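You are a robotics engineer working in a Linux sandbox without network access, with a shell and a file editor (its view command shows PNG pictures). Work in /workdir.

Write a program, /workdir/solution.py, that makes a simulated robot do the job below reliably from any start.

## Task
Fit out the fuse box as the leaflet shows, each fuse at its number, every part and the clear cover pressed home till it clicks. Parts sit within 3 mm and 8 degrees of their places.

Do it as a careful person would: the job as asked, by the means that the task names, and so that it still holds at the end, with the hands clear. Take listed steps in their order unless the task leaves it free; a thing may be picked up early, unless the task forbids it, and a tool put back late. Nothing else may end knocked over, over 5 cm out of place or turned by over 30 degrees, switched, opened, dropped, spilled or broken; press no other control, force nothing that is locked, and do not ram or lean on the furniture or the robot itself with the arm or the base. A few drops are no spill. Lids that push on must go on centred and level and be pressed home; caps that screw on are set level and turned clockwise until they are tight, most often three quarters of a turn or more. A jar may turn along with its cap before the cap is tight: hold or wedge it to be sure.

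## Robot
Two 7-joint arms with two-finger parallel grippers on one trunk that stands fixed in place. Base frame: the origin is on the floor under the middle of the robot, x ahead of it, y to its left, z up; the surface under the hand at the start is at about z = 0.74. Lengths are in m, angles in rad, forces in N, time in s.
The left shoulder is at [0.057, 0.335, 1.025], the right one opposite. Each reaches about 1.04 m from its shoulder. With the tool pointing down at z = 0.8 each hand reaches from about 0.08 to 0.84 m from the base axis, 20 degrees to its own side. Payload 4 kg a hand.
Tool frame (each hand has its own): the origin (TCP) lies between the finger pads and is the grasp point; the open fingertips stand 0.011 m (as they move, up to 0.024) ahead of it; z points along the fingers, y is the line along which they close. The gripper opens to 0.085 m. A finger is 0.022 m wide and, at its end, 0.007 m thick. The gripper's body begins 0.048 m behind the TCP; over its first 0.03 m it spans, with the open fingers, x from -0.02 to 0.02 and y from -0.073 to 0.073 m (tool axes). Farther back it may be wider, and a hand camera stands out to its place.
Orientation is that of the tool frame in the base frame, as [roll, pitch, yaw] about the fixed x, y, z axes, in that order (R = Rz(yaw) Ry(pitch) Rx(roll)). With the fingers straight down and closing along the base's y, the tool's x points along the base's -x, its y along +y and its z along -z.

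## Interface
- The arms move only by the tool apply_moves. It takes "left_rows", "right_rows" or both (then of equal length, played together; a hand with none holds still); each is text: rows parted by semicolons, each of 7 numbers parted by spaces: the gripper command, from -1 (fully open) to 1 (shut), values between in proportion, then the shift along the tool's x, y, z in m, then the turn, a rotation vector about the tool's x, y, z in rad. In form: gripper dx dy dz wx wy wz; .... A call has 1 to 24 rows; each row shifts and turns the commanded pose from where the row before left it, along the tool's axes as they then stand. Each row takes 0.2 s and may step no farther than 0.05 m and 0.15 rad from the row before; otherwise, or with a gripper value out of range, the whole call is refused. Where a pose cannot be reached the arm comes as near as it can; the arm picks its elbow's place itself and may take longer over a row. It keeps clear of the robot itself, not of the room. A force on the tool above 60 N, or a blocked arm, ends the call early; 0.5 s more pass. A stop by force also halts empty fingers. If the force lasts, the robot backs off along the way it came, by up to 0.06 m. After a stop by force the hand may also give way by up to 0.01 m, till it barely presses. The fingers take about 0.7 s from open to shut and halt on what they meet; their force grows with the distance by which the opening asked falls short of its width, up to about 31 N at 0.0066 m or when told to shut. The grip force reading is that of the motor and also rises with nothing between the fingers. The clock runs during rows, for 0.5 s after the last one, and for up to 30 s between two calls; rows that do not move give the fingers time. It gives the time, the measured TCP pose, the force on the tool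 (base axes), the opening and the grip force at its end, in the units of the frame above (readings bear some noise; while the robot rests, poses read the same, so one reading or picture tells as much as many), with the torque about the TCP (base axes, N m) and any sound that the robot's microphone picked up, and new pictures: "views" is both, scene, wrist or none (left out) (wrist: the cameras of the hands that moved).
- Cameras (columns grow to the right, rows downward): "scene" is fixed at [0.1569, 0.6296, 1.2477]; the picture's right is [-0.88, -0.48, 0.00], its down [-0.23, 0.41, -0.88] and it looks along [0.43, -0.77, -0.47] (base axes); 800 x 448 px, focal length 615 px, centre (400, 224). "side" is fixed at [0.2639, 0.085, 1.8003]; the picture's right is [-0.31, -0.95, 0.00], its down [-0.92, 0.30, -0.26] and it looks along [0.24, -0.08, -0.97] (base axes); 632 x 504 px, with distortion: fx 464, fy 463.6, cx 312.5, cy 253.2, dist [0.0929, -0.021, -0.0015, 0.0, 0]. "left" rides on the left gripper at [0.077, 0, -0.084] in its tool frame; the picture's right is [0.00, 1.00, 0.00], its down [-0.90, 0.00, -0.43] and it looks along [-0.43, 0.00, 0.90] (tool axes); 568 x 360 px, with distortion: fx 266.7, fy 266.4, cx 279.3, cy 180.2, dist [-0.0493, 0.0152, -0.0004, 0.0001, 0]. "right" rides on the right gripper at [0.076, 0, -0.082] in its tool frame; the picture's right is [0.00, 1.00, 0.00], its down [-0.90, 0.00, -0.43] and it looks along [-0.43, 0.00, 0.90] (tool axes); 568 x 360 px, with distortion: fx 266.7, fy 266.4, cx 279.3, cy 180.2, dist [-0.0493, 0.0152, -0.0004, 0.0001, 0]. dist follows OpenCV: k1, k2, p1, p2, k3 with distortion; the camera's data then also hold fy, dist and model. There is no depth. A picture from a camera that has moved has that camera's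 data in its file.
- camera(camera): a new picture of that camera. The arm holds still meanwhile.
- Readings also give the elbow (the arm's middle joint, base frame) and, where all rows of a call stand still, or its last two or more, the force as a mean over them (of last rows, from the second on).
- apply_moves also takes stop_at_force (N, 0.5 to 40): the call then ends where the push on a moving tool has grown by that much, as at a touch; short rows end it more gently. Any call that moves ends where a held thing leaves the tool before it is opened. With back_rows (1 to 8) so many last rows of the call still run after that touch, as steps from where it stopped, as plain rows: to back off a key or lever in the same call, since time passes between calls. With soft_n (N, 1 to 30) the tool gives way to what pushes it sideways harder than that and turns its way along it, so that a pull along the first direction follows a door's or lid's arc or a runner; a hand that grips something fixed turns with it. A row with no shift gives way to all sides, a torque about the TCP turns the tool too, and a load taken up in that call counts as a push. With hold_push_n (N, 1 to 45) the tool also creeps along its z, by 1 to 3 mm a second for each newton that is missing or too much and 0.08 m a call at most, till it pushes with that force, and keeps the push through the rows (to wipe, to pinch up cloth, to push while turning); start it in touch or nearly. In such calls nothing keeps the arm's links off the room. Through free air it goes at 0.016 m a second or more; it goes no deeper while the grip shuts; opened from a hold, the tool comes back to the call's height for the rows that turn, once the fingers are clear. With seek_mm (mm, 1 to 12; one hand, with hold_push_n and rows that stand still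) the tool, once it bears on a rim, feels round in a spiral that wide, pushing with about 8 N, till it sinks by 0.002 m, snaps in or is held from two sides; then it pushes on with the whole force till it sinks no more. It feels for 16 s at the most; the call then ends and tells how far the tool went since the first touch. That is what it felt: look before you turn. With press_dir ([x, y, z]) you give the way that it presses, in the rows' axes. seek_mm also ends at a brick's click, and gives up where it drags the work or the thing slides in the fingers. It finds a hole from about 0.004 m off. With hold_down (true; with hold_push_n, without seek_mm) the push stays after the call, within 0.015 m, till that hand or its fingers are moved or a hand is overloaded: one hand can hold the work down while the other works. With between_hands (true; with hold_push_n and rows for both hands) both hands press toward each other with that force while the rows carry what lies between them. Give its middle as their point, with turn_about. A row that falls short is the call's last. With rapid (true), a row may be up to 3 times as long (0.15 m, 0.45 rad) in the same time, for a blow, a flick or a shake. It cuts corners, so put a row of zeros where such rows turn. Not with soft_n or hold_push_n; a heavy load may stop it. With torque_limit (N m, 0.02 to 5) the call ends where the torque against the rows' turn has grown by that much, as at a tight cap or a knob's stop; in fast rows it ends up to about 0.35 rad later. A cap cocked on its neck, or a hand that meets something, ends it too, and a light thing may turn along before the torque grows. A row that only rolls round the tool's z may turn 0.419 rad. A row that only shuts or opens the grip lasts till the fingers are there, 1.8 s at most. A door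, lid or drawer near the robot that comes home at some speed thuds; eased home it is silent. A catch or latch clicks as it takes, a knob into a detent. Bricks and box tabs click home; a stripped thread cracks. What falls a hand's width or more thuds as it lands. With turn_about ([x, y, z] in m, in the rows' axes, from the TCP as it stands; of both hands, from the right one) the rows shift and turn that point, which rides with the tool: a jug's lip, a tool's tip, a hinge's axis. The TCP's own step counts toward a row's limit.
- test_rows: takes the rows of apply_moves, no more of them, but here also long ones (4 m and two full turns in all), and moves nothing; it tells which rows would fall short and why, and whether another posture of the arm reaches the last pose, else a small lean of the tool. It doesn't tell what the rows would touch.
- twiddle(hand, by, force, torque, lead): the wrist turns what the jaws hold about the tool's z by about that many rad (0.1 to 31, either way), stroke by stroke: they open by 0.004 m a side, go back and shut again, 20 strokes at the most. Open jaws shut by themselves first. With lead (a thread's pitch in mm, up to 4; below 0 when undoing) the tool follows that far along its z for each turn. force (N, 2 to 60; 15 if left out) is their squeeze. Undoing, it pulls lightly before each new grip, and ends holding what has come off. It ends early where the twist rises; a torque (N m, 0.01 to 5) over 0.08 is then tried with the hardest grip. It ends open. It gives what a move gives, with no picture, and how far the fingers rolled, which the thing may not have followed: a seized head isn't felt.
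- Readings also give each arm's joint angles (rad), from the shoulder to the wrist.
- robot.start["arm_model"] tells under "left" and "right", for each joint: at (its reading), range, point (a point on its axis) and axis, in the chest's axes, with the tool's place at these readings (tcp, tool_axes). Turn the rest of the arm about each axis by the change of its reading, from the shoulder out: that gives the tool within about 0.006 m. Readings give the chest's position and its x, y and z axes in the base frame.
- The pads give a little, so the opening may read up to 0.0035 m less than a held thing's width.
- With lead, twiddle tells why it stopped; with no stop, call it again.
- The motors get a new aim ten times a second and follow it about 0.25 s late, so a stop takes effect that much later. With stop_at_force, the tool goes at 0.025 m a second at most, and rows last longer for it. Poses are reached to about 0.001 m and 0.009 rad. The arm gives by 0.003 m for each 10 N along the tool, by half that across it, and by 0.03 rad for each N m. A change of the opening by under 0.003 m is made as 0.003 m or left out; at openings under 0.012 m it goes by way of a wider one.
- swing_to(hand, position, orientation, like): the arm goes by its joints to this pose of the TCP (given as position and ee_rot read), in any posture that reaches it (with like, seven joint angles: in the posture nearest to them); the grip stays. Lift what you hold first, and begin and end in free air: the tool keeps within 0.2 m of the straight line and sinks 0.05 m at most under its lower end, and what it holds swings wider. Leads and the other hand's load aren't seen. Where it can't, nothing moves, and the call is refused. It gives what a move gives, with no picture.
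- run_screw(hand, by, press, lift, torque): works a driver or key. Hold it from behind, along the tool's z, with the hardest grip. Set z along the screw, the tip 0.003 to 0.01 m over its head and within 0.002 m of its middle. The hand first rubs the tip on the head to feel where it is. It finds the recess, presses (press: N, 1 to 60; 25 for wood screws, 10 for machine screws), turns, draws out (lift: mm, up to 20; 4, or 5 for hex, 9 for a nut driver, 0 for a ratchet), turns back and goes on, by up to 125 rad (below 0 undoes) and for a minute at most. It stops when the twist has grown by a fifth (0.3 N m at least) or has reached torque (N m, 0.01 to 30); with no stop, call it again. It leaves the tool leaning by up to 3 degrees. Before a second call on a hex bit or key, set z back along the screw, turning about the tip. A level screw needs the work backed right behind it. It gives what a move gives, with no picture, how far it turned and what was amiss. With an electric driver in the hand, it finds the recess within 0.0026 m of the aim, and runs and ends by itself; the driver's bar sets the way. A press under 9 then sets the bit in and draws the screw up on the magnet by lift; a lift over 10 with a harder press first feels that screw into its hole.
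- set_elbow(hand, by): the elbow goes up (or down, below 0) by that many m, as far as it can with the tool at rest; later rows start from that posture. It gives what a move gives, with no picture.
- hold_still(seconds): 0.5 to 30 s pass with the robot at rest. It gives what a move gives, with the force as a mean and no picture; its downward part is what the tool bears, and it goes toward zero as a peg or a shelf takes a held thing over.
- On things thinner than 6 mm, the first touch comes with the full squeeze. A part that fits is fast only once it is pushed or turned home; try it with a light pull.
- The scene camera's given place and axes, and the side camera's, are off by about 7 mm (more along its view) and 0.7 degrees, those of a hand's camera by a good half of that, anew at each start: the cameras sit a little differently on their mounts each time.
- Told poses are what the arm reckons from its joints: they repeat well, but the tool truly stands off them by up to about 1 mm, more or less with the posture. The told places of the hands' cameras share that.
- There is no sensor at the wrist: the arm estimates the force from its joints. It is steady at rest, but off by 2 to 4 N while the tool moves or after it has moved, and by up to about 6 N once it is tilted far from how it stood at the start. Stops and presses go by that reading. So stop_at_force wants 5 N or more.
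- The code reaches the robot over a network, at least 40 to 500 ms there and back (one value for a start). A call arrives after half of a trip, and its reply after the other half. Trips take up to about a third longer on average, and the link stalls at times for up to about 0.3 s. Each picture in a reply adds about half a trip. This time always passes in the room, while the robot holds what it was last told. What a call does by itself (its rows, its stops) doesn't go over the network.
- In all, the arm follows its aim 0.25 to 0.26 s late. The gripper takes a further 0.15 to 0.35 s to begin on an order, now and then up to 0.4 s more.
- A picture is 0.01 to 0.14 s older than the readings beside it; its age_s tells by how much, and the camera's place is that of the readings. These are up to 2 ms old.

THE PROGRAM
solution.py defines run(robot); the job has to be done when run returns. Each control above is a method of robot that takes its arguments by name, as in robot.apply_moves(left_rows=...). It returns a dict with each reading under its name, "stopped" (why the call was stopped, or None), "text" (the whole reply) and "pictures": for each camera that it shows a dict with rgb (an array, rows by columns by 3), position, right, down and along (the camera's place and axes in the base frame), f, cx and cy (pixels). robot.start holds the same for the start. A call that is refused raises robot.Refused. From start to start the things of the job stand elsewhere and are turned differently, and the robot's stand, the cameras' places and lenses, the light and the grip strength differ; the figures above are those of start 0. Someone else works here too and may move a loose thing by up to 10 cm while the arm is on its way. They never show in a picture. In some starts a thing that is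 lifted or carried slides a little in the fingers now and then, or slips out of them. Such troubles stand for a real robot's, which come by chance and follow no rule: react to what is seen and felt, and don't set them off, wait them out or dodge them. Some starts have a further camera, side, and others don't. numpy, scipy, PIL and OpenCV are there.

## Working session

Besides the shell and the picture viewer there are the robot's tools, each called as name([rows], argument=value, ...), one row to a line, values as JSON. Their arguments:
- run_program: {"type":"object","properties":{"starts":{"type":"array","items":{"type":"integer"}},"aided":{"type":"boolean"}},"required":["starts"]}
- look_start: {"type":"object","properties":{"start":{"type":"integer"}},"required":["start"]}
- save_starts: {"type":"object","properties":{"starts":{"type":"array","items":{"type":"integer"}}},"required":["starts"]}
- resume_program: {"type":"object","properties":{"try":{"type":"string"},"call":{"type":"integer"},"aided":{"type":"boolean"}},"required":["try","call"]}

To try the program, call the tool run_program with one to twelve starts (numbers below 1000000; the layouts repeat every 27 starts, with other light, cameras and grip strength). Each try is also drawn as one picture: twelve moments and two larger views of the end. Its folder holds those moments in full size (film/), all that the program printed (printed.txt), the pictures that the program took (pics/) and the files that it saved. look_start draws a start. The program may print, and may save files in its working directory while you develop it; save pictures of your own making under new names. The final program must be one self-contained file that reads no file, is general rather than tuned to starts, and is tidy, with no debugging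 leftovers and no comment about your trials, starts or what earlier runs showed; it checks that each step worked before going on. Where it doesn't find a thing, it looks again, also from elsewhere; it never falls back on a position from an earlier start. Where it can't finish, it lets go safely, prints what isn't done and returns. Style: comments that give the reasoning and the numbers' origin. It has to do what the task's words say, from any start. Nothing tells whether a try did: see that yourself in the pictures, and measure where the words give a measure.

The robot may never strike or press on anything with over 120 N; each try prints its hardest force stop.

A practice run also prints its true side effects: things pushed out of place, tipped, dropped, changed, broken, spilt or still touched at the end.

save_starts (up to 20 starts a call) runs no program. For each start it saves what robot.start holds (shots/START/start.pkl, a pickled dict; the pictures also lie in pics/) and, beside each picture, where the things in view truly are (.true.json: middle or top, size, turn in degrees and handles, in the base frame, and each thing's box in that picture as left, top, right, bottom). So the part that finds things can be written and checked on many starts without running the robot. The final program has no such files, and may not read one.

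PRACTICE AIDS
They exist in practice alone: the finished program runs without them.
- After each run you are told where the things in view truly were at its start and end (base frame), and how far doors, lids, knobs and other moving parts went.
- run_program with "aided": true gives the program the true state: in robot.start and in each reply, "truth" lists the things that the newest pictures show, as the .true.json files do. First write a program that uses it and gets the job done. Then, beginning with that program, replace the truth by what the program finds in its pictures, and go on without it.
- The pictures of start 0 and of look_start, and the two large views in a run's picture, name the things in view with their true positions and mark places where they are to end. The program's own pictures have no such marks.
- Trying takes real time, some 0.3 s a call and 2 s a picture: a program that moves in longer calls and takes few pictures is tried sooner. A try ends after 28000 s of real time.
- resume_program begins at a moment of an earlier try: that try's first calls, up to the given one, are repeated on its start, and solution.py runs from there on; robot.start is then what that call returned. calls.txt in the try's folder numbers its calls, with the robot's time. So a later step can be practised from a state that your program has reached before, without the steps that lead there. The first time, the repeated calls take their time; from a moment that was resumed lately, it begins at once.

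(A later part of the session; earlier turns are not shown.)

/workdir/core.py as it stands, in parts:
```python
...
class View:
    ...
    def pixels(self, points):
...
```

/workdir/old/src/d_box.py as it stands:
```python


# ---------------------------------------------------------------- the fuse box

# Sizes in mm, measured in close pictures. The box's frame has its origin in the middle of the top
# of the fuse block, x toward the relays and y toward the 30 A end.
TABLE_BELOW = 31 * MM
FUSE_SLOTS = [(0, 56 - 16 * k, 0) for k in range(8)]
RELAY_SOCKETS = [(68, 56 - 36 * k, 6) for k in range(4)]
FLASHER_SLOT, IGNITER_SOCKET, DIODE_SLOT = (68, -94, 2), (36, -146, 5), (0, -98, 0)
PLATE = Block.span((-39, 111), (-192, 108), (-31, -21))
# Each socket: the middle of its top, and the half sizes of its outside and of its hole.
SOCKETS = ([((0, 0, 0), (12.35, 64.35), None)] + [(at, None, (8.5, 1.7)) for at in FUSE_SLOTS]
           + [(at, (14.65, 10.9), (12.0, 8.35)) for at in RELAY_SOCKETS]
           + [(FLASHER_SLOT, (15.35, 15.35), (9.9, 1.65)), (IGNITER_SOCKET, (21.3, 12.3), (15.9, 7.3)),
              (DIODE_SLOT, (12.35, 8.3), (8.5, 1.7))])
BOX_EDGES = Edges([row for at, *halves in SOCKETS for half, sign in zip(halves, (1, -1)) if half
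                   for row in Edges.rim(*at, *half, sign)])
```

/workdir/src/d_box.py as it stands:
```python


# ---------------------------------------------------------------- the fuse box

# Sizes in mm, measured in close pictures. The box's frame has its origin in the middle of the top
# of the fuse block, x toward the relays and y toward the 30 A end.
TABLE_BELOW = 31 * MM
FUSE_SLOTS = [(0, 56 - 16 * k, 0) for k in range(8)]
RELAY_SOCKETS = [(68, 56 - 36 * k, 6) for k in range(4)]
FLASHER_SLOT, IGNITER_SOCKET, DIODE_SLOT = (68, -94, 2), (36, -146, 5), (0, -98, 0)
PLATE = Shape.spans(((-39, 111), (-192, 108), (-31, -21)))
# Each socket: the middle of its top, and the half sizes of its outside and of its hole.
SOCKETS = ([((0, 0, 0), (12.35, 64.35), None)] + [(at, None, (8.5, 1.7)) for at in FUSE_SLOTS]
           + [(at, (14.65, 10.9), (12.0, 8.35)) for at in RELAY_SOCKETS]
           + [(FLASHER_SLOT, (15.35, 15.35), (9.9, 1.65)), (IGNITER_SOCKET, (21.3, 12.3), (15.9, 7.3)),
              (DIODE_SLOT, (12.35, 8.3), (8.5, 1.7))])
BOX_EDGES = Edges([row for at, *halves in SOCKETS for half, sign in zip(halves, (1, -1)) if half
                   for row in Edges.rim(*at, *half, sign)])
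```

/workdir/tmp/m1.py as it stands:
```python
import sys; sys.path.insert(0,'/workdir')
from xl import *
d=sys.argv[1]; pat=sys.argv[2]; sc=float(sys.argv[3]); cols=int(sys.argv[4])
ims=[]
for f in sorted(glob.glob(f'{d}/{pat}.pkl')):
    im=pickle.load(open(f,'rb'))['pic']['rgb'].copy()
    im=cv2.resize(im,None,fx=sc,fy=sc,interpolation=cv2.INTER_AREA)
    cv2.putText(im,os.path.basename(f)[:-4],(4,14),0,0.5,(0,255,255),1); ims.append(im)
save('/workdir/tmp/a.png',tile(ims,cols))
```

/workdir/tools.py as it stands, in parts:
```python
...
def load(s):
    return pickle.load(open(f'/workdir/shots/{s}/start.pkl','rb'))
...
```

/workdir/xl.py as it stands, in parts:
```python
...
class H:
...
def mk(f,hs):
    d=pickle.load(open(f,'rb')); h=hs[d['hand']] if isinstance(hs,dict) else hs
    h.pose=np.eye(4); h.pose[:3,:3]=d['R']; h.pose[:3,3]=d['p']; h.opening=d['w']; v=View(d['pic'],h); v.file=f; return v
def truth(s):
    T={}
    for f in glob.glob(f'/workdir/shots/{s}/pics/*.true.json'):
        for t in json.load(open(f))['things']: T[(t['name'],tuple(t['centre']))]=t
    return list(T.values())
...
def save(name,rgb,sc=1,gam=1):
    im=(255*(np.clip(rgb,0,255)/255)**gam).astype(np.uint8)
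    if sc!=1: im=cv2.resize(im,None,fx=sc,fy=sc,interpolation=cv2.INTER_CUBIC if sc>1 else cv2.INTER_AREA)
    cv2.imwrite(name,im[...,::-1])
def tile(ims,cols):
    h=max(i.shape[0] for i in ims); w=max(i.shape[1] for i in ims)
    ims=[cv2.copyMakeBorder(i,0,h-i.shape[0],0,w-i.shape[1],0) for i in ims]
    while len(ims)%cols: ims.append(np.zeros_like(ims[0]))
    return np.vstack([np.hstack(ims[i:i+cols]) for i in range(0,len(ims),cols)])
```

View /workdir/tmp/a.png

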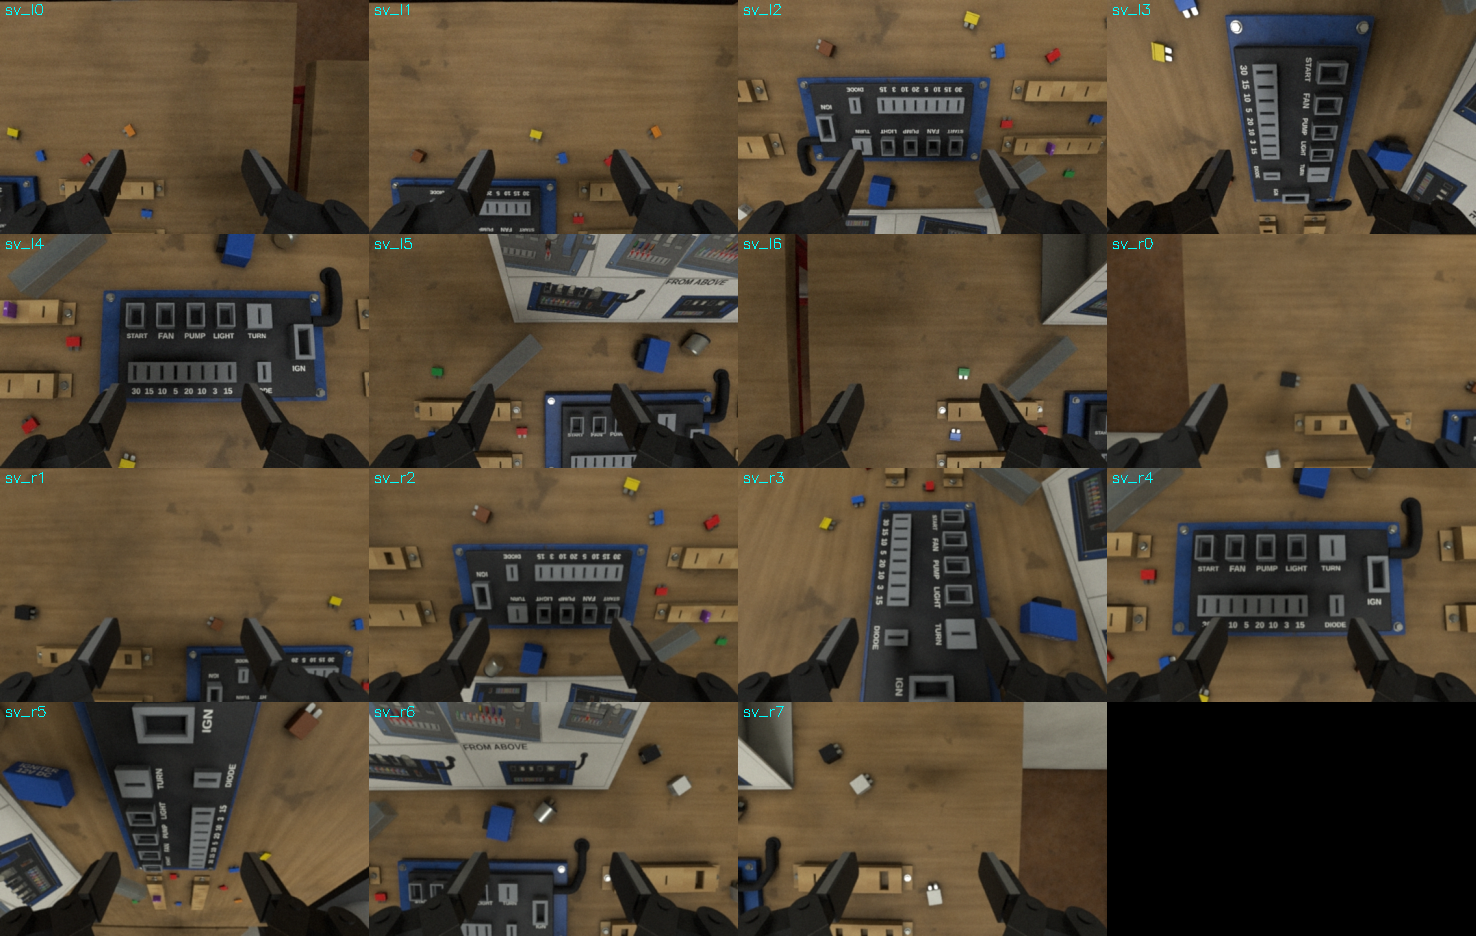

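run_program(starts=[2,6,7,9,11,14,15,20,23,26])

```text
start 2: the program ran to its end; ended at 134 s after 159 calls; force stops 0; side effects: none; picture: runs/025_start2/film.png
truly, at the start (base frame, m): green thirty amp fuse middle [0.678, 0.3, 0.757], turned -90.0 degrees; blue fifteen amp fuse middle [0.63, 0.266, 0.743], turned 148.0 degrees; red ten amp fuse middle [0.739, 0.142, 0.743], turned 103.0 degrees; orange five amp fuse middle [0.366, 0.303, 0.743], turned 1.0 degrees; yellow twenty amp fuse middle [0.386, 0.171, 0.743], turned -116.0 degrees; red ten amp fuse middle [0.734, 0.197, 0.743], turned 35.0 degrees; purple three amp fuse middle [0.678, 0.26, 0.757], turned -90.0 degrees; blue fifteen amp fuse middle [0.699, 0.376, 0.745], turned 7.0 degrees; black relay middle [0.741, 0.025, 0.747], turned -113.0 degrees; white relay middle [0.808, -0.253, 0.747], turned -35.0 degrees; white relay middle [0.494, -0.401, 0.747], turned 156.0 degrees; black relay middle [0.482, -0.2, 0.747], turned 161.0 degrees; round flasher middle [0.718, -0.534, 0.754], turned -58.0 degrees; brown diode middle [0.761, -0.201, 0.745], turned -95.0 degrees; blue igniter middle [0.457, -0.133, 0.752], turned 78.0 degrees; clear fuse cover middle [0.761, 0.303, 0.753], turned -87.0 degrees
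truly, at the end (base frame, m): green thirty amp fuse middle [0.678, 0.3, 0.757], turned -90.0 degrees; blue fifteen amp fuse middle [0.63, 0.266, 0.743], turned 148.0 degrees; red ten amp fuse middle [0.739, 0.142, 0.743], turned 103.0 degrees; orange five amp fuse middle [0.366, 0.303, 0.743], turned 1.0 degrees; yellow twenty amp fuse middle [0.386, 0.171, 0.743], turned -116.0 degrees; red ten amp fuse middle [0.734, 0.197, 0.743], turned 35.0 degrees; purple three amp fuse middle [0.678, 0.26, 0.757], turned -90.0 degrees; blue fifteen amp fuse middle [0.699, 0.376, 0.745], turned 7.0 degrees; black relay middle [0.741, 0.025, 0.747], turned -113.0 degrees; white relay middle [0.808, -0.253, 0.747], turned -35.0 degrees; white relay middle [0.494, -0.401, 0.747], turned 156.0 degrees; black relay middle [0.482, -0.2, 0.747], turned 161.0 degrees; round flasher middle [0.718, -0.534, 0.754], turned -58.0 degrees; brown diode middle [0.761, -0.201, 0.745], turned -95.0 degrees; blue igniter middle [0.457, -0.133, 0.752], turned 78.0 degrees; clear fuse cover middle [0.761, 0.303, 0.753], turned -87.0 degrees
fail p12_1 rn about the tool's z of: [5.934, -1.92]|chest position: [-0.0, 0.0001, 1.0248]|chest axes: [[1.0, -0.0001, 0.0], [0.0001, 1.0, 0.0], [0.0, 0.0, 1.0]]
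fail again p12_1
fail p03_0 ow a turn about the tool's z of: [5.061, -3.84]|chest position: [-0.0, 0.0001, 1.0248]|chest axes: [[1.0, 0.0, 0.0], [0.0, 1.0, 0.0], [0.0, 0.0, 1.0]]
fail again p03_0

start 6: the program ran to its end; ended at 184 s after 159 calls; force stops 0; side effects: none; picture: runs/025_start6/film.png
truly, at the start (base frame, m): green thirty amp fuse middle [0.482, 0.268, 0.743], turned 92.0 degrees; blue fifteen amp fuse middle [0.441, 0.128, 0.743], turned 177.0 degrees; red ten amp fuse middle [0.7, 0.107, 0.743], turned -41.0 degrees; orange five amp fuse middle [0.395, 0.278, 0.743], turned 150.0 degrees; yellow twenty amp fuse middle [0.48, 0.118, 0.743], turned -1.0 degrees; red ten amp fuse middle [0.539, 0.298, 0.759], turned -23.0 degrees; purple three amp fuse middle [0.576, 0.235, 0.743], turned -144.0 degrees; blue fifteen amp fuse middle [0.488, 0.336, 0.743], turned -46.0 degrees; black relay middle [0.747, -0.152, 0.747], turned 15.0 degrees; white relay middle [0.503, -0.549, 0.747], turned 153.0 degrees; white relay middle [0.675, -0.2, 0.747], turned -103.0 degrees; black relay middle [0.455, -0.279, 0.747], turned 4.0 degrees; round flasher middle [0.793, -0.311, 0.754], turned -58.0 degrees; brown diode middle [0.722, -0.034, 0.745], turned -147.0 degrees; blue igniter middle [0.381, -0.348, 0.752], turned 43.0 degrees; clear fuse cover middle [0.761, 0.235, 0.753], turned 157.0 degrees
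truly, at the end (base frame, m): green thirty amp fuse middle [0.482, 0.268, 0.743], turned 92.0 degrees; blue fifteen amp fuse middle [0.441, 0.128, 0.743], turned 177.0 degrees; red ten amp fuse middle [0.7, 0.107, 0.743], turned -41.0 degrees; orange five amp fuse middle [0.395, 0.278, 0.743], turned 150.0 degrees; yellow twenty amp fuse middle [0.48, 0.118, 0.743], turned -1.0 degrees; red ten amp fuse middle [0.539, 0.298, 0.759], turned -23.0 degrees; purple three amp fuse middle [0.576, 0.235, 0.743], turned -144.0 degrees; blue fifteen amp fuse middle [0.488, 0.336, 0.743], turned -46.0 degrees; black relay middle [0.747, -0.152, 0.747], turned 15.0 degrees; white relay middle [0.503, -0.549, 0.747], turned 153.0 degrees; white relay middle [0.675, -0.2, 0.747], turned -103.0 degrees; black relay middle [0.455, -0.279, 0.747], turned 4.0 degrees; round flasher middle [0.793, -0.311, 0.754], turned -58.0 degrees; brown diode middle [0.722, -0.034, 0.745], turned -147.0 degrees; blue igniter middle [0.381, -0.348, 0.752], turned 43.0 degrees; clear fuse cover middle [0.761, 0.235, 0.753], turned 157.0 degrees
fail p14_0 w a turn about the tool's z of: [4.363, -4.538]|chest position: [-0.0002, 0.0, 1.0247]|chest axes: [[1.0, 0.0, 0.0], [0.0, 1.0, 0.0], [0.0, 0.0, 1.0]]
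fail again p14_0
fail p03_0 w a turn about the tool's z of: [5.061, -3.665]|chest position: [-0.0002, 0.0, 1.0247]|chest axes: [[1.0, 0.0, 0.0], [0.0, 1.0, 0.0], [0.0, 0.0, 1.0]]
fail again p03_0

start 7: the program ran to its end; ended at 183 s after 181 calls; force stops 0; side effects: none; picture: runs/025_start7/film.png
truly, at the start (base frame, m): green thirty amp fuse middle [0.583, 0.326, 0.743], turned -86.0 degrees; blue fifteen amp fuse middle [0.314, 0.279, 0.743], turned -109.0 degrees; red ten amp fuse middle [0.473, 0.159, 0.743], turned -137.0 degrees; orange five amp fuse middle [0.377, 0.452, 0.743], turned 24.0 degrees; yellow twenty amp fuse middle [0.414, 0.285, 0.743], turned -48.0 degrees; red ten amp fuse middle [0.43, 0.244, 0.743], turned 175.0 degrees; purple three amp fuse middle [0.628, 0.31, 0.757], turned -90.0 degrees; blue fifteen amp fuse middle [0.591, 0.384, 0.743], turned -154.0 degrees; black relay middle [0.703, -0.34, 0.747], turned 180.0 degrees; white relay middle [0.471, -0.358, 0.747], turned -157.0 degrees; white relay middle [0.661, -0.434, 0.747], turned -101.0 degrees; black relay middle [0.417, -0.048, 0.747], turned 171.0 degrees; round flasher middle [0.791, -0.188, 0.754], turned -135.0 degrees; brown diode middle [0.483, -0.009, 0.745], turned 73.0 degrees; blue igniter middle [0.57, -0.337, 0.756], turned -26.0 degrees; clear fuse cover middle [0.702, 0.346, 0.753], turned 73.0 degrees
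truly, at the end (base frame, m): green thirty amp fuse middle [0.583, 0.326, 0.743], turned -86.0 degrees; blue fifteen amp fuse middle [0.314, 0.279, 0.743], turned -109.0 degrees; red ten amp fuse middle [0.473, 0.159, 0.743], turned -137.0 degrees; orange five amp fuse middle [0.377, 0.452, 0.743], turned 24.0 degrees; yellow twenty amp fuse middle [0.414, 0.285, 0.743], turned -48.0 degrees; red ten amp fuse middle [0.43, 0.244, 0.743], turned 175.0 degrees; purple three amp fuse middle [0.628, 0.31, 0.757], turned -90.0 degrees; blue fifteen amp fuse middle [0.591, 0.384, 0.743], turned -154.0 degrees; black relay middle [0.703, -0.34, 0.747], turned 180.0 degrees; white relay middle [0.471, -0.358, 0.747], turned -157.0 degrees; white relay middle [0.661, -0.434, 0.747], turned -101.0 degrees; black relay middle [0.417, -0.048, 0.747], turned 171.0 degrees; round flasher middle [0.791, -0.188, 0.754], turned -135.0 degrees; brown diode middle [0.483, -0.009, 0.745], turned 73.0 degrees; blue igniter middle [0.57, -0.337, 0.756], turned -26.0 degrees; clear fuse cover middle [0.702, 0.346, 0.753], turned 73.0 degrees
fail sv_l2 a turn about the tool's z of: [1.396, -5.236]|chest position: [0.0001, 0.0001, 1.0246]|chest axes: [[1.0, 0.0, 0.0], [0.0, 1.0, 0.0], [0.0, 0.0, 1.0]]
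fail again sv_l2
fail sv_l3 , 1.765]|right_elbow: [0.1328, -0.452, 1.421]|chest position: [0.0001, 0.0001, 1.0246]|chest axes: [[1.0, 0.0, 0.0], [0.0, 1.0, 0.0], [0.0, 0.0, 1.0]]
fail again sv_l3
fail sv_l4 , 1.765]|right_elbow: [0.1328, -0.452, 1.421]|chest position: [0.0001, 0.0001, 1.0246]|chest axes: [[1.0, 0.0, 0.0], [0.0, 1.0, 0.0], [0.0, 0.0, 1.0]]
fail again sv_l4
fail p04_0  the tool's z of: [4.887, -1.047]|chest position: [-0.0, 0.0001, 1.0246]|chest axes: [[1.0, 0.0, 0.0001], [0.0, 1.0, -0.0001], [-0.0001, 0.0001, 1.0]]
fail again p04_0
fail p03_0  1.765]|right_elbow: [0.1341, -0.452, 1.4209]|chest position: [0.0001, 0.0001, 1.0246]|chest axes: [[1.0, 0.0, 0.0], [0.0, 1.0, 0.0], [0.0, 0.0, 1.0]]
fail again p03_0
fail p01_0  1.765]|right_elbow: [0.1341, -0.452, 1.4209]|chest position: [0.0001, 0.0001, 1.0246]|chest axes: [[1.0, 0.0, 0.0], [0.0, 1.0, 0.0], [0.0, 0.0, 1.0]]
fail again p01_0
fail p03_1 about the tool's z of: [0.175, -6.283]|chest position: [0.0001, 0.0001, 1.0246]|chest axes: [[1.0, 0.0, -0.0001], [0.0, 1.0, 0.0], [0.0001, 0.0, 1.0]]

start 9: the program ran to its end; ended at 220 s after 167 calls; force stops 0; side effects: none; picture: runs/025_start9/film.png
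truly, at the start (base frame, m): green thirty amp fuse middle [0.628, 0.3, 0.757], turned -90.0 degrees; blue fifteen amp fuse middle [0.415, 0.158, 0.743], turned -143.0 degrees; red ten amp fuse middle [0.7, 0.095, 0.743], turned -154.0 degrees; orange five amp fuse middle [0.381, 0.346, 0.743], turned 87.0 degrees; yellow twenty amp fuse middle [0.406, 0.221, 0.743], turned 6.0 degrees; red ten amp fuse middle [0.386, 0.284, 0.743], turned 87.0 degrees; purple three amp fuse middle [0.706, 0.198, 0.743], turned -179.0 degrees; blue fifteen amp fuse middle [0.589, 0.297, 0.743], turned -118.0 degrees; black relay middle [0.67, -0.156, 0.752], turned -5.0 degrees; white relay middle [0.444, -0.173, 0.747], turned 179.0 degrees; white relay middle [0.725, -0.287, 0.747], turned 38.0 degrees; black relay middle [0.423, 0.027, 0.747], turned -41.0 degrees; round flasher middle [0.755, -0.416, 0.754], turned 48.0 degrees; brown diode middle [0.421, -0.126, 0.745], turned 24.0 degrees; blue igniter middle [0.338, -0.28, 0.752], turned 46.0 degrees; clear fuse cover middle [0.757, 0.268, 0.753], turned 166.0 degrees
truly, at the end (base frame, m): green thirty amp fuse middle [0.628, 0.3, 0.757], turned -90.0 degrees; blue fifteen amp fuse middle [0.415, 0.158, 0.743], turned -143.0 degrees; red ten amp fuse middle [0.7, 0.095, 0.743], turned -154.0 degrees; orange five amp fuse middle [0.381, 0.346, 0.743], turned 87.0 degrees; yellow twenty amp fuse middle [0.406, 0.221, 0.743], turned 6.0 degrees; red ten amp fuse middle [0.386, 0.284, 0.743], turned 87.0 degrees; purple three amp fuse middle [0.706, 0.198, 0.743], turned -179.0 degrees; blue fifteen amp fuse middle [0.589, 0.297, 0.743], turned -118.0 degrees; black relay middle [0.67, -0.156, 0.752], turned -5.0 degrees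; white relay middle [0.444, -0.173, 0.747], turned 179.0 degrees; white relay middle [0.725, -0.287, 0.747], turned 38.0 degrees; black relay middle [0.423, 0.027, 0.747], turned -41.0 degrees; round flasher middle [0.755, -0.416, 0.754], turned 48.0 degrees; brown diode middle [0.421, -0.126, 0.745], turned 24.0 degrees; blue igniter middle [0.338, -0.28, 0.752], turned 46.0 degrees; clear fuse cover middle [0.757, 0.268, 0.753], turned 166.0 degrees
fail p14_0 a turn about the tool's z of: [3.665, -4.887]|chest position: [0.0001, 0.0001, 1.0247]|chest axes: [[1.0, 0.0, 0.0], [0.0, 1.0, 0.0], [0.0, 0.0, 1.0]]
fail again p14_0
fail p12_1 a turn about the tool's z of: [5.061, -1.222]|chest position: [0.0001, 0.0001, 1.0247]|chest axes: [[1.0, 0.0, 0.0], [0.0, 1.0, 0.0], [0.0, 0.0, 1.0]]
fail again p12_1
fail p05_0  a turn about the tool's z of: [4.887, -3.84]|chest position: [0.0001, 0.0001, 1.0247]|chest axes: [[1.0, 0.0, 0.0], [0.0, 1.0, 0.0], [0.0, 0.0, 1.0]]
fail again p05_0
fail p03_0 2, 1.892]|right_elbow: [0.142, -0.414, 1.429]|chest position: [0.0001, 0.0001, 1.0247]|chest axes: [[1.0, 0.0, 0.0], [0.0, 1.0, 0.0], [0.0, 0.0, 1.0]]
fail again p03_0

start 11: the program ran to its end; ended at 142 s after 153 calls; force stops 0; side effects: none; picture: runs/025_start11/film.png
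truly, at the start (base frame, m): green thirty amp fuse middle [0.452, 0.23, 0.743], turned 134.0 degrees; blue fifteen amp fuse middle [0.528, 0.31, 0.757], turned -90.0 degrees; red ten amp fuse middle [0.719, 0.164, 0.743], turned -32.0 degrees; orange five amp fuse middle [0.493, 0.396, 0.743], turned -177.0 degrees; yellow twenty amp fuse middle [0.538, 0.226, 0.746], turned -90.0 degrees; red ten amp fuse middle [0.485, 0.334, 0.743], turned 92.0 degrees; purple three amp fuse middle [0.628, 0.31, 0.757], turned -90.0 degrees; blue fifteen amp fuse middle [0.657, 0.396, 0.743], turned -112.0 degrees; black relay middle [0.71, -0.457, 0.747], turned 119.0 degrees; white relay middle [0.427, -0.123, 0.747], turned 68.0 degrees; white relay middle [0.691, -0.07, 0.747], turned -66.0 degrees; black relay middle [0.731, -0.132, 0.747], turned -133.0 degrees; round flasher middle [0.612, -0.164, 0.757], turned 93.0 degrees; brown diode middle [0.482, -0.058, 0.745], turned 152.0 degrees; blue igniter middle [0.725, -0.229, 0.752], turned -72.0 degrees; clear fuse cover middle [0.723, 0.343, 0.753], turned -106.0 degrees
truly, at the end (base frame, m): green thirty amp fuse middle [0.452, 0.23, 0.743], turned 134.0 degrees; blue fifteen amp fuse middle [0.528, 0.31, 0.757], turned -90.0 degrees; red ten amp fuse middle [0.719, 0.164, 0.743], turned -32.0 degrees; orange five amp fuse middle [0.493, 0.396, 0.743], turned -177.0 degrees; yellow twenty amp fuse middle [0.538, 0.226, 0.746], turned -90.0 degrees; red ten amp fuse middle [0.485, 0.334, 0.743], turned 92.0 degrees; purple three amp fuse middle [0.628, 0.31, 0.757], turned -90.0 degrees; blue fifteen amp fuse middle [0.657, 0.396, 0.743], turned -112.0 degrees; black relay middle [0.71, -0.457, 0.747], turned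 119.0 degrees; white relay middle [0.427, -0.123, 0.747], turned 68.0 degrees; white relay middle [0.691, -0.07, 0.747], turned -66.0 degrees; black relay middle [0.731, -0.132, 0.747], turned -133.0 degrees; round flasher middle [0.612, -0.164, 0.757], turned 93.0 degrees; brown diode middle [0.482, -0.058, 0.745], turned 152.0 degrees; blue igniter middle [0.725, -0.229, 0.752], turned -72.0 degrees; clear fuse cover middle [0.723, 0.343, 0.753], turned -106.0 degrees
fail p08_1 a turn about the tool's z of: [5.061, -1.92]|chest position: [0.0001, -0.0001, 1.0249]|chest axes: [[1.0, 0.0, 0.0], [0.0, 1.0, 0.0], [0.0, 0.0, 1.0]]
fail again p08_1

start 14: the program ran to its end; ended at 117 s after 149 calls; force stops 0; side effects: none; picture: runs/025_start14/film.png
truly, at the start (base frame, m): green thirty amp fuse middle [0.678, 0.3, 0.757], turned -90.0 degrees; blue fifteen amp fuse middle [0.423, 0.127, 0.743], turned 33.0 degrees; red ten amp fuse middle [0.667, 0.181, 0.747], turned -95.0 degrees; orange five amp fuse middle [0.72, 0.33, 0.743], turned -20.0 degrees; yellow twenty amp fuse middle [0.474, 0.14, 0.743], turned -172.0 degrees; red ten amp fuse middle [0.578, 0.3, 0.757], turned -90.0 degrees; purple three amp fuse middle [0.528, 0.257, 0.743], turned 34.0 degrees; blue fifteen amp fuse middle [0.63, 0.301, 0.743], turned -136.0 degrees; black relay middle [0.428, -0.029, 0.747], turned -161.0 degrees; white relay middle [0.744, -0.229, 0.747], turned 130.0 degrees; white relay middle [0.509, -0.514, 0.747], turned -157.0 degrees; black relay middle [0.581, -0.218, 0.752], turned 87.0 degrees; round flasher middle [0.519, 0.018, 0.754], turned -124.0 degrees; brown diode middle [0.757, -0.009, 0.745], turned -86.0 degrees; blue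 igniter middle [0.496, -0.364, 0.752], turned 176.0 degrees; clear fuse cover middle [0.778, 0.233, 0.753], turned -60.0 degrees
truly, at the end (base frame, m): green thirty amp fuse middle [0.678, 0.3, 0.757], turned -90.0 degrees; blue fifteen amp fuse middle [0.423, 0.127, 0.743], turned 33.0 degrees; red ten amp fuse middle [0.667, 0.181, 0.747], turned -95.0 degrees; orange five amp fuse middle [0.72, 0.33, 0.743], turned -20.0 degrees; yellow twenty amp fuse middle [0.474, 0.14, 0.743], turned -172.0 degrees; red ten amp fuse middle [0.578, 0.3, 0.757], turned -90.0 degrees; purple three amp fuse middle [0.528, 0.257, 0.743], turned 34.0 degrees; blue fifteen amp fuse middle [0.63, 0.301, 0.743], turned -136.0 degrees; black relay middle [0.428, -0.029, 0.747], turned -161.0 degrees; white relay middle [0.744, -0.229, 0.747], turned 130.0 degrees; white relay middle [0.509, -0.514, 0.747], turned -157.0 degrees; black relay middle [0.581, -0.218, 0.752], turned 87.0 degrees; round flasher middle [0.519, 0.018, 0.754], turned -124.0 degrees; brown diode middle [0.757, -0.009, 0.745], turned -86.0 degrees; blue igniter middle [0.496, -0.364, 0.752], turned 176.0 degrees; clear fuse cover middle [0.778, 0.233, 0.753], turned -60.0 degrees

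start 15: the program ran to its end; ended at 182 s after 166 calls; force stops 0; side effects: none; picture: runs/025_start15/film.png
truly, at the start (base frame, m): green thirty amp fuse middle [0.667, 0.322, 0.749], turned -176.0 degrees; blue fifteen amp fuse middle [0.487, 0.182, 0.743], turned 143.0 degrees; red ten amp fuse middle [0.628, 0.119, 0.743], turned -47.0 degrees; orange five amp fuse middle [0.64, 0.376, 0.743], turned -108.0 degrees; yellow twenty amp fuse middle [0.546, 0.14, 0.743], turned -153.0 degrees; red ten amp fuse middle [0.36, 0.195, 0.743], turned 147.0 degrees; purple three amp fuse middle [0.639, 0.211, 0.743], turned 58.0 degrees; blue fifteen amp fuse middle [0.754, 0.293, 0.743], turned -30.0 degrees; black relay middle [0.45, -0.217, 0.747], turned -44.0 degrees; white relay middle [0.746, -0.182, 0.747], turned -97.0 degrees; white relay middle [0.4, -0.359, 0.747], turned 121.0 degrees; black relay middle [0.492, -0.062, 0.747], turned 5.0 degrees; round flasher middle [0.506, 0.041, 0.754], turned -127.0 degrees; brown diode middle [0.593, -0.257, 0.749], turned 70.0 degrees; blue igniter middle [0.477, -0.391, 0.752], turned -84.0 degrees; clear fuse cover middle [0.737, 0.162, 0.753], turned 64.0 degrees
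truly, at the end (base frame, m): green thirty amp fuse middle [0.667, 0.322, 0.749], turned -176.0 degrees; blue fifteen amp fuse middle [0.487, 0.182, 0.743], turned 143.0 degrees; red ten amp fuse middle [0.628, 0.119, 0.743], turned -47.0 degrees; orange five amp fuse middle [0.64, 0.376, 0.743], turned -108.0 degrees; yellow twenty amp fuse middle [0.546, 0.14, 0.743], turned -153.0 degrees; red ten amp fuse middle [0.36, 0.195, 0.743], turned 147.0 degrees; purple three amp fuse middle [0.639, 0.211, 0.743], turned 58.0 degrees; blue fifteen amp fuse middle [0.754, 0.293, 0.743], turned -30.0 degrees; black relay middle [0.45, -0.217, 0.747], turned -44.0 degrees; white relay middle [0.746, -0.182, 0.747], turned -97.0 degrees; white relay middle [0.4, -0.359, 0.747], turned 121.0 degrees; black relay middle [0.492, -0.062, 0.747], turned 5.0 degrees; round flasher middle [0.506, 0.041, 0.754], turned -127.0 degrees; brown diode middle [0.593, -0.257, 0.749], turned 70.0 degrees; blue igniter middle [0.477, -0.391, 0.752], turned -84.0 degrees; clear fuse cover middle [0.737, 0.162, 0.753], turned 64.0 degrees
fail p10_0 low a turn about the tool's z of: [4.189, -4.887]|chest position: [0.0, 0.0001, 1.025]|chest axes: [[1.0, 0.0, 0.0], [0.0, 1.0, 0.0], [0.0, 0.0, 1.0]]
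fail again p10_0
fail p05_0 llow a turn about the tool's z of: [4.887, -3.84]|chest position: [0.0, 0.0001, 1.025]|chest axes: [[1.0, 0.0, 0.0], [0.0, 1.0, 0.0], [0.0, 0.0, 1.0]]
fail again p05_0
fail p01_1 rn about the tool's z of: [0.0, -6.283]|chest position: [0.0001, 0.0001, 1.025]|chest axes: [[1.0, 0.0, -0.0001], [0.0, 1.0, 0.0], [0.0001, 0.0, 1.0]]

start 20: the program ran to its end; ended at 138 s after 153 calls; force stops 0; side effects: none; picture: runs/025_start20/film.png
truly, at the start (base frame, m): green thirty amp fuse middle [0.678, 0.3, 0.757], turned -90.0 degrees; blue fifteen amp fuse middle [0.467, 0.28, 0.743], turned 64.0 degrees; red ten amp fuse middle [0.749, 0.166, 0.743], turned 23.0 degrees; orange five amp fuse middle [0.524, 0.298, 0.743], turned -75.0 degrees; yellow twenty amp fuse middle [0.441, 0.175, 0.743], turned -55.0 degrees; red ten amp fuse middle [0.415, 0.305, 0.743], turned 10.0 degrees; purple three amp fuse middle [0.631, 0.344, 0.743], turned 171.0 degrees; blue fifteen amp fuse middle [0.592, 0.451, 0.743], turned 113.0 degrees; black relay middle [0.753, -0.109, 0.747], turned 109.0 degrees; white relay middle [0.742, -0.385, 0.747], turned 114.0 degrees; white relay middle [0.602, -0.21, 0.747], turned -48.0 degrees; black relay middle [0.455, -0.454, 0.747], turned 162.0 degrees; round flasher middle [0.705, -0.221, 0.757], turned -32.0 degrees; brown diode middle [0.432, -0.099, 0.745], turned -113.0 degrees; blue igniter middle [0.474, -0.248, 0.752], turned -83.0 degrees; clear fuse cover middle [0.767, 0.291, 0.753], turned 94.0 degrees
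truly, at the end (base frame, m): green thirty amp fuse middle [0.678, 0.3, 0.757], turned -90.0 degrees; blue fifteen amp fuse middle [0.467, 0.28, 0.743], turned 64.0 degrees; red ten amp fuse middle [0.749, 0.166, 0.743], turned 23.0 degrees; orange five amp fuse middle [0.524, 0.298, 0.743], turned -75.0 degrees; yellow twenty amp fuse middle [0.441, 0.175, 0.743], turned -55.0 degrees; red ten amp fuse middle [0.415, 0.305, 0.743], turned 10.0 degrees; purple three amp fuse middle [0.631, 0.344, 0.743], turned 171.0 degrees; blue fifteen amp fuse middle [0.592, 0.451, 0.743], turned 113.0 degrees; black relay middle [0.753, -0.109, 0.747], turned 109.0 degrees; white relay middle [0.742, -0.385, 0.747], turned 114.0 degrees; white relay middle [0.602, -0.21, 0.747], turned -48.0 degrees; black relay middle [0.455, -0.454, 0.747], turned 162.0 degrees; round flasher middle [0.705, -0.221, 0.757], turned -32.0 degrees; brown diode middle [0.432, -0.099, 0.745], turned -113.0 degrees; blue igniter middle [0.474, -0.248, 0.752], turned -83.0 degrees; clear fuse cover middle [0.767, 0.291, 0.753], turned 94.0 degrees
fail p09_1 turn about the tool's z of: [5.236, -1.571]|chest position: [-0.0, 0.0, 1.0247]|chest axes: [[1.0, 0.0001, 0.0], [-0.0001, 1.0, 0.0], [0.0, 0.0, 1.0]]
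fail again p09_1

start 23: the program ran to its end; ended at 135 s after 157 calls; force stops 0; side effects: none; picture: runs/025_start23/film.png
truly, at the start (base frame, m): green thirty amp fuse middle [0.705, 0.207, 0.743], turned 85.0 degrees; blue fifteen amp fuse middle [0.404, 0.095, 0.743], turned -130.0 degrees; red ten amp fuse middle [0.719, 0.056, 0.743], turned -54.0 degrees; orange five amp fuse middle [0.616, 0.406, 0.743], turned -144.0 degrees; yellow twenty amp fuse middle [0.543, 0.187, 0.759], turned -26.0 degrees; red ten amp fuse middle [0.485, 0.242, 0.743], turned 14.0 degrees; purple three amp fuse middle [0.744, 0.175, 0.743], turned 97.0 degrees; blue fifteen amp fuse middle [0.606, 0.356, 0.743], turned -108.0 degrees; black relay middle [0.446, -0.123, 0.747], turned -66.0 degrees; white relay middle [0.763, -0.393, 0.747], turned 94.0 degrees; white relay middle [0.732, -0.192, 0.747], turned 83.0 degrees; black relay middle [0.372, -0.24, 0.747], turned -87.0 degrees; round flasher middle [0.58, -0.507, 0.754], turned -157.0 degrees; brown diode middle [0.668, -0.218, 0.752], turned 64.0 degrees; blue igniter middle [0.712, -0.299, 0.752], turned 75.0 degrees; clear fuse cover middle [0.693, 0.12, 0.753], turned -172.0 degrees
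truly, at the end (base frame, m): green thirty amp fuse middle [0.705, 0.207, 0.743], turned 85.0 degrees; blue fifteen amp fuse middle [0.404, 0.095, 0.743], turned -130.0 degrees; red ten amp fuse middle [0.719, 0.056, 0.743], turned -54.0 degrees; orange five amp fuse middle [0.616, 0.406, 0.743], turned -144.0 degrees; yellow twenty amp fuse middle [0.543, 0.187, 0.759], turned -26.0 degrees; red ten amp fuse middle [0.485, 0.242, 0.743], turned 14.0 degrees; purple three amp fuse middle [0.744, 0.175, 0.743], turned 97.0 degrees; blue fifteen amp fuse middle [0.606, 0.356, 0.743], turned -108.0 degrees; black relay middle [0.446, -0.123, 0.747], turned -66.0 degrees; white relay middle [0.763, -0.393, 0.747], turned 94.0 degrees; white relay middle [0.732, -0.192, 0.747], turned 83.0 degrees; black relay middle [0.372, -0.24, 0.747], turned -87.0 degrees; round flasher middle [0.58, -0.507, 0.754], turned -157.0 degrees; brown diode middle [0.668, -0.218, 0.752], turned 64.0 degrees; blue igniter middle [0.712, -0.299, 0.752], turned 75.0 degrees; clear fuse cover middle [0.693, 0.12, 0.753], turned -172.0 degrees
fail p11_0 turn about the tool's z of: [3.665, -4.887]|chest position: [-0.0003, -0.0001, 1.0249]|chest axes: [[1.0, 0.0, 0.0], [0.0, 1.0, 0.0], [0.0, 0.0, 1.0]]
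fail again p11_0
fail p09_1 turn about the tool's z of: [5.061, -1.396]|chest position: [-0.0003, -0.0001, 1.0249]|chest axes: [[1.0, 0.0, 0.0], [0.0, 1.0, 0.0], [0.0, 0.0, 1.0]]
fail again p09_1

start 26: the program ran to its end; ended at 173 s after 159 calls; force stops 0; side effects: none; picture: runs/025_start26/film.png
truly, at the start (base frame, m): green thirty amp fuse middle [0.628, 0.4, 0.757], turned -90.0 degrees; blue fifteen amp fuse middle [0.583, 0.288, 0.743], turned 82.0 degrees; red ten amp fuse middle [0.685, 0.331, 0.743], turned 4.0 degrees; orange five amp fuse middle [0.333, 0.336, 0.743], turned 178.0 degrees; yellow twenty amp fuse middle [0.396, 0.245, 0.743], turned 5.0 degrees; red ten amp fuse middle [0.461, 0.425, 0.743], turned 104.0 degrees; purple three amp fuse middle [0.669, 0.399, 0.743], turned 171.0 degrees; blue fifteen amp fuse middle [0.605, 0.474, 0.745], turned -180.0 degrees; black relay middle [0.593, -0.332, 0.747], turned 85.0 degrees; white relay middle [0.442, 0.181, 0.747], turned 122.0 degrees; white relay middle [0.637, -0.118, 0.752], turned 87.0 degrees; black relay middle [0.446, -0.218, 0.747], turned -129.0 degrees; round flasher middle [0.655, -0.39, 0.754], turned -83.0 degrees; brown diode middle [0.683, 0.076, 0.745], turned 37.0 degrees; blue igniter middle [0.546, -0.092, 0.752], turned 106.0 degrees; clear fuse cover middle [0.809, 0.336, 0.753], turned -19.0 degrees
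truly, at the end (base frame, m): green thirty amp fuse middle [0.628, 0.4, 0.757], turned -90.0 degrees; blue fifteen amp fuse middle [0.583, 0.288, 0.743], turned 82.0 degrees; red ten amp fuse middle [0.685, 0.331, 0.743], turned 4.0 degrees; orange five amp fuse middle [0.333, 0.336, 0.743], turned 178.0 degrees; yellow twenty amp fuse middle [0.396, 0.245, 0.743], turned 5.0 degrees; red ten amp fuse middle [0.461, 0.425, 0.743], turned 104.0 degrees; purple three amp fuse middle [0.669, 0.399, 0.743], turned 171.0 degrees; blue fifteen amp fuse middle [0.605, 0.474, 0.745], turned -180.0 degrees; black relay middle [0.593, -0.332, 0.747], turned 85.0 degrees; white relay middle [0.442, 0.181, 0.747], turned 122.0 degrees; white relay middle [0.637, -0.118, 0.752], turned 87.0 degrees; black relay middle [0.446, -0.218, 0.747], turned -129.0 degrees; round flasher middle [0.655, -0.39, 0.754], turned -83.0 degrees; brown diode middle [0.683, 0.076, 0.745], turned 37.0 degrees; blue igniter middle [0.546, -0.092, 0.752], turned 106.0 degrees; clear fuse cover middle [0.809, 0.336, 0.753], turned -19.0 degrees
fail p04_0  turn about the tool's z of: [4.887, -4.014]|chest position: [-0.0001, 0.0001, 1.0247]|chest axes: [[1.0, 0.0, 0.0], [0.0, 1.0, 0.0], [0.0, 0.0, 1.0]]
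fail again p04_0
fail p03_0 1.756]|right_elbow: [0.1311, -0.453, 1.4209]|chest position: [-0.0001, 0.0001, 1.0247]|chest axes: [[1.0, 0.0, 0.0], [0.0, 1.0, 0.0], [0.0, 0.0, 1.0]]
fail again p03_0
```

```bash
cd /workdir
cat > tmp/m2.py <<'E'
import sys; sys.path.insert(0,'/workdir')
from xl import *
nom={'fuse':.743,'relay':.747,'flasher':.754,'diode':.745,'igniter':.752,'cover':.753}
ims=[]
for d in sorted(glob.glob('/workdir/runs/02[45]_start*')):
    s=int(d.split('start')[-1]); T=truth(s)
    for i,t in enumerate(T):
        k=t['name'].split()[-1]
        if abs(t['centre'][2]-nom[k])>.0012 and not (k=='fuse' and abs(t['centre'][2]-.757)<.0006 and len(ims)>4):
            for j in (0,1):
                f=f'{d}/p{i:02d}_{j}.pkl'
                if not os.path.exists(f): continue
                v=mk(f,H()); u=v.pixels(np.array(t['centre'])).astype(int); r=45 if k in('fuse','diode') else 60
                im=cv2.copyMakeBorder(v.rgb,99,99,99,99,0)[u[1]+99-r:u[1]+99+r,u[0]+99-r:u[0]+99+r]
                im=cv2.resize(255*(im/255)**.7,(200,200),interpolation=cv2.INTER_CUBIC)
                cv2.putText(im,f'{s} p{i}_{j}',(4,14),0,0.5,(0,255,255),1); ims.append(im)
save('/workdir/tmp/a.png',tile(ims,8))
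E
python3 tmp/m2.py
```

```text
(no output)
```

View /workdir/tmp/a.png

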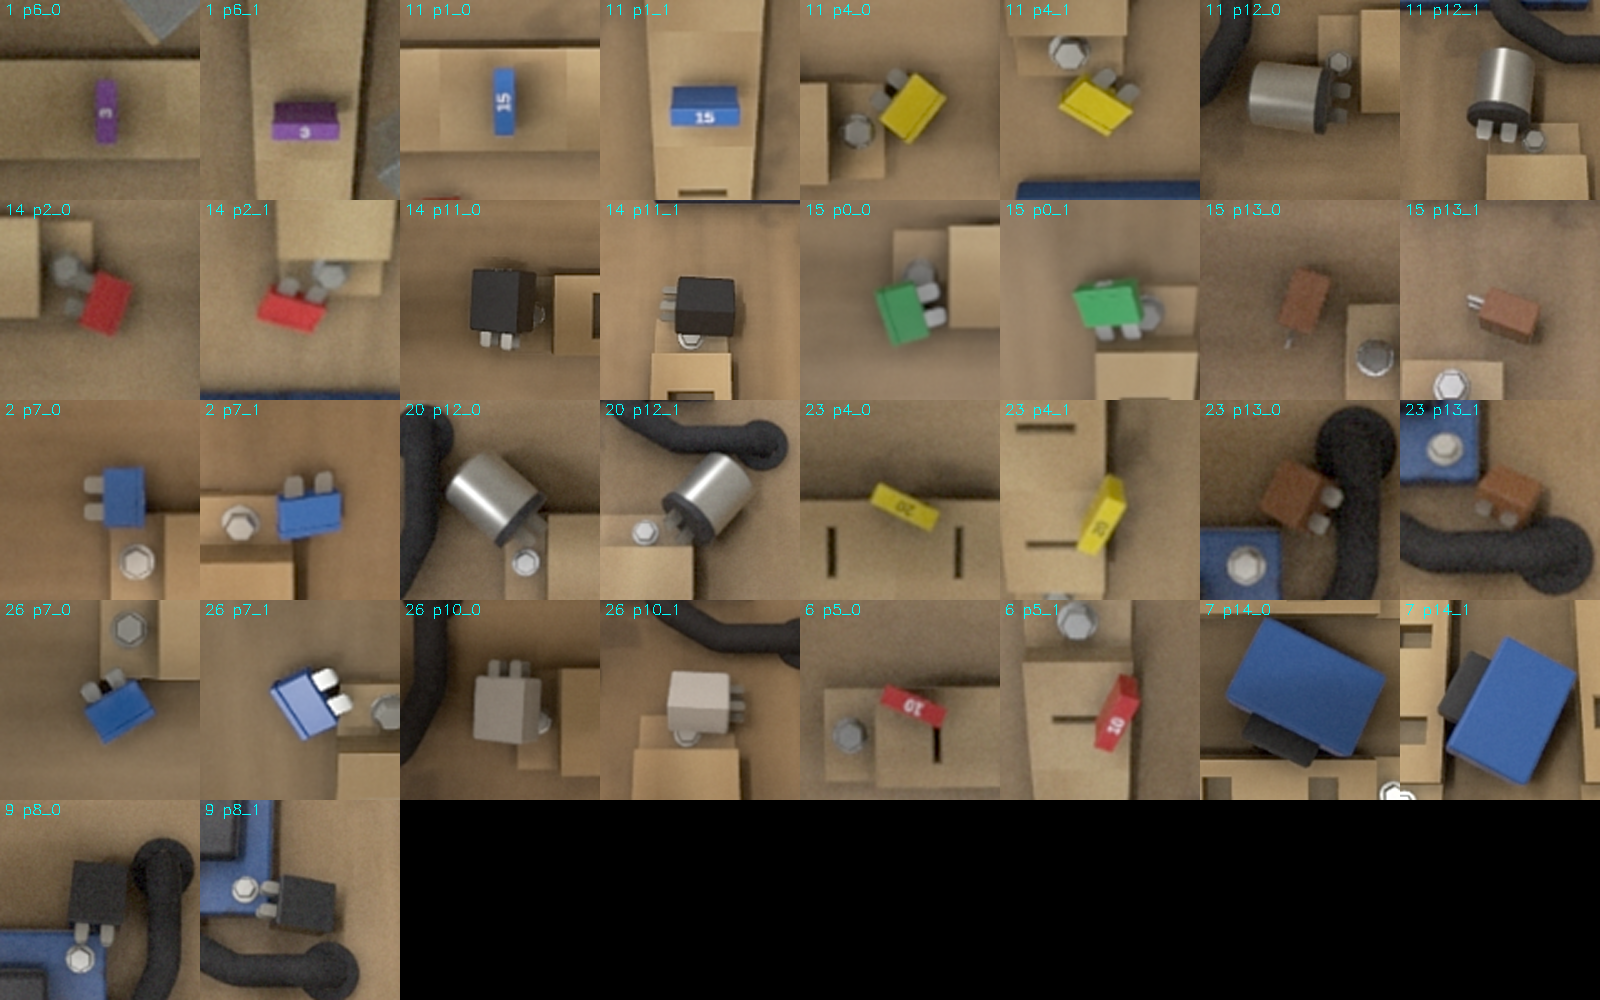

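```bash
cd /workdir && python3 -c "
import json;d=json.load(open('shots/1/pics/000_left.true.json'));print({k:(v if k!='things' else v[:2]) for k,v in d.items()})"; cat old/src/d_box.py | tail -n +15; cat old/src/e_parts.py; cat > tmp/m3.py <<'E'
import sys; sys.path.insert(0,'/workdir')
from xl import *
ims=[]
for s in (1,7,11,26):
    d=pickle.load(open(f'shots/{s}/start.pkl','rb'))
    for n in('left','right'): ims.append(cv2.resize(d['pictures'][n]['rgb'],None,fx=.65,fy=.65,interpolation=cv2.INTER_AREA))
save('tmp/a.png',tile(ims,4))
E
python3 tmp/m3.py
```

```text
{'time_s': 0.0, 'things': [{'name': 'green thirty amp fuse', 'centre': [0.694, 0.281, 0.743], 'size': [0.006, 0.02, 0.02], 'yaw': 175.0, 'tilt': 88, 'foot_top_z': [0.74, 0.746], 'box': [309, 245, 322, 257]}, {'name': 'blue fifteen amp fuse', 'centre': [0.47, 0.099, 0.743], 'size': [0.006, 0.02, 0.02], 'yaw': -76.0, 'tilt': 88, 'foot_top_z': [0.74, 0.746], 'box': [169, 95, 189, 114]}]}
           + [(FLASHER_SLOT, (15.35, 15.35), (9.9, 1.65)), (IGNITER_SOCKET, (21.3, 12.3), (15.9, 7.3)),
              (DIODE_SLOT, (12.35, 8.3), (8.5, 1.7))])
BOX_EDGES = Edges([row for at, *halves in SOCKETS for half, sign in zip(halves, (1, -1)) if half
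                   for row in Edges.rim(*at, *half, sign)])


# ---------------------------------------------------------------- the parts

class Kind:
    """A kind of part. Its frame is that of the box when it is seated: the origin where the pins
    leave the body, x along its width, y across it and z toward its top. Sizes are in mm."""

    def __init__(self, name, body, pins, grip):
        self.name = name
        self.width, self.thickness, self.height = np.array(body) * MM
        self.body = Block.span((-body[0] / 2, body[0] / 2), (-body[1] / 2, body[1] / 2), (0, body[2]))
        self.pins = [Block.span(*pin) for pin in pins]
        self.pin_length = -min(pin.corners()[:, 2].min() for pin in self.pins)
        self.blocks = [self.body] + self.pins
        self.grip = grip * MM       # how high on the body the fingertips' nearer corner holds it


def blades(inner, outer, length, rows=(0,)):
    return [((side * inner, side * outer), (y - 0.6, y + 0.6), (-length, 0)) for side in (-1, 1) for y in rows]


FUSE = Kind("fuse", (19.6, 5.6, 13.3), blades(1.7, 7.4, 6.7), 9.5)
RELAY = Kind("relay", (22, 15, 25.3), blades(2.1, 8, 7.7, (-4, 4)), 18)
DIODE = Kind("diode", (18, 10.6, 17), blades(1.7, 7.2, 7), 12)
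FLASHER = Kind("flasher", (28, 28, 33), blades(1.7, 9.1, 9), 20)
IGNITER = Kind("igniter", (53.3, 24, 35.5), [((-14.5, 14.5), (-6, 6), (-11.5, 0))], 20)


def lying(kind, x, y, heading, floor):
    """The pose of a part that lies flat with the middle of its body at x, y and its pins toward the heading."""
    pose = frame((x, y, floor + kind.thickness / 2), Z * (heading - np.pi / 2)) @ frame(turn=-X * np.pi / 2)
    return pose @ frame(turn=Y * np.pi) @ frame(-Z * kind.height / 2)


def outline(block, eye):
    """The edges of a block that bound it as seen from the eye."""
    local = place(inverse(block.pose), eye)
    axes, rows = block.pose[:3, :3].T, []
    for along in range(3):
        i, j = (along + 1) % 3, (along + 2) % 3
        for side_i, side_j in itertools.product((-1, 1), repeat=2):
            if (side_i * local[i] > block.half[i]) != (side_j * local[j] > block.half[j]) and block.half[along] > MM:
                out = side_i * axes[i] * block.half[i] + side_j * axes[j] * block.half[j]
                middle, reach = block.pose[:3, 3] + out, axes[along] * block.half[along]
                rows += Edges.line(middle - reach, middle + reach, unit(out))
    return rows


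def part_edges(kind, pose, view, others=()):
    """The part's edges that this view shows."""
    eye = place(inverse(pose), view.eye)
    edges = Edges([row for block in kind.blocks for row in outline(block, eye)])
    solid = [block.grown(-0.3 * MM).moved(pose) for block in kind.blocks]
    return edges.only(view.sees(place(pose, edges.points), [*solid, *others]))


def leaning_grip(kind, lean):
    """The tool's pose in the part's frame for a grip across the width, leaning by so much from the
    part's axis. One corner of each fingertip just clears the table that the part lies on."""
    tool = pointing_down((0, 0, 0), np.pi / 2, lean)
    depth = min(kind.thickness / 2 - 0.4 * MM, 9 * MM)
    tool[:3, 3] = np.array([0, depth, kind.grip]) - place(tool, (-0.011, 0, tip_reach(kind.width)))
    return tool
```

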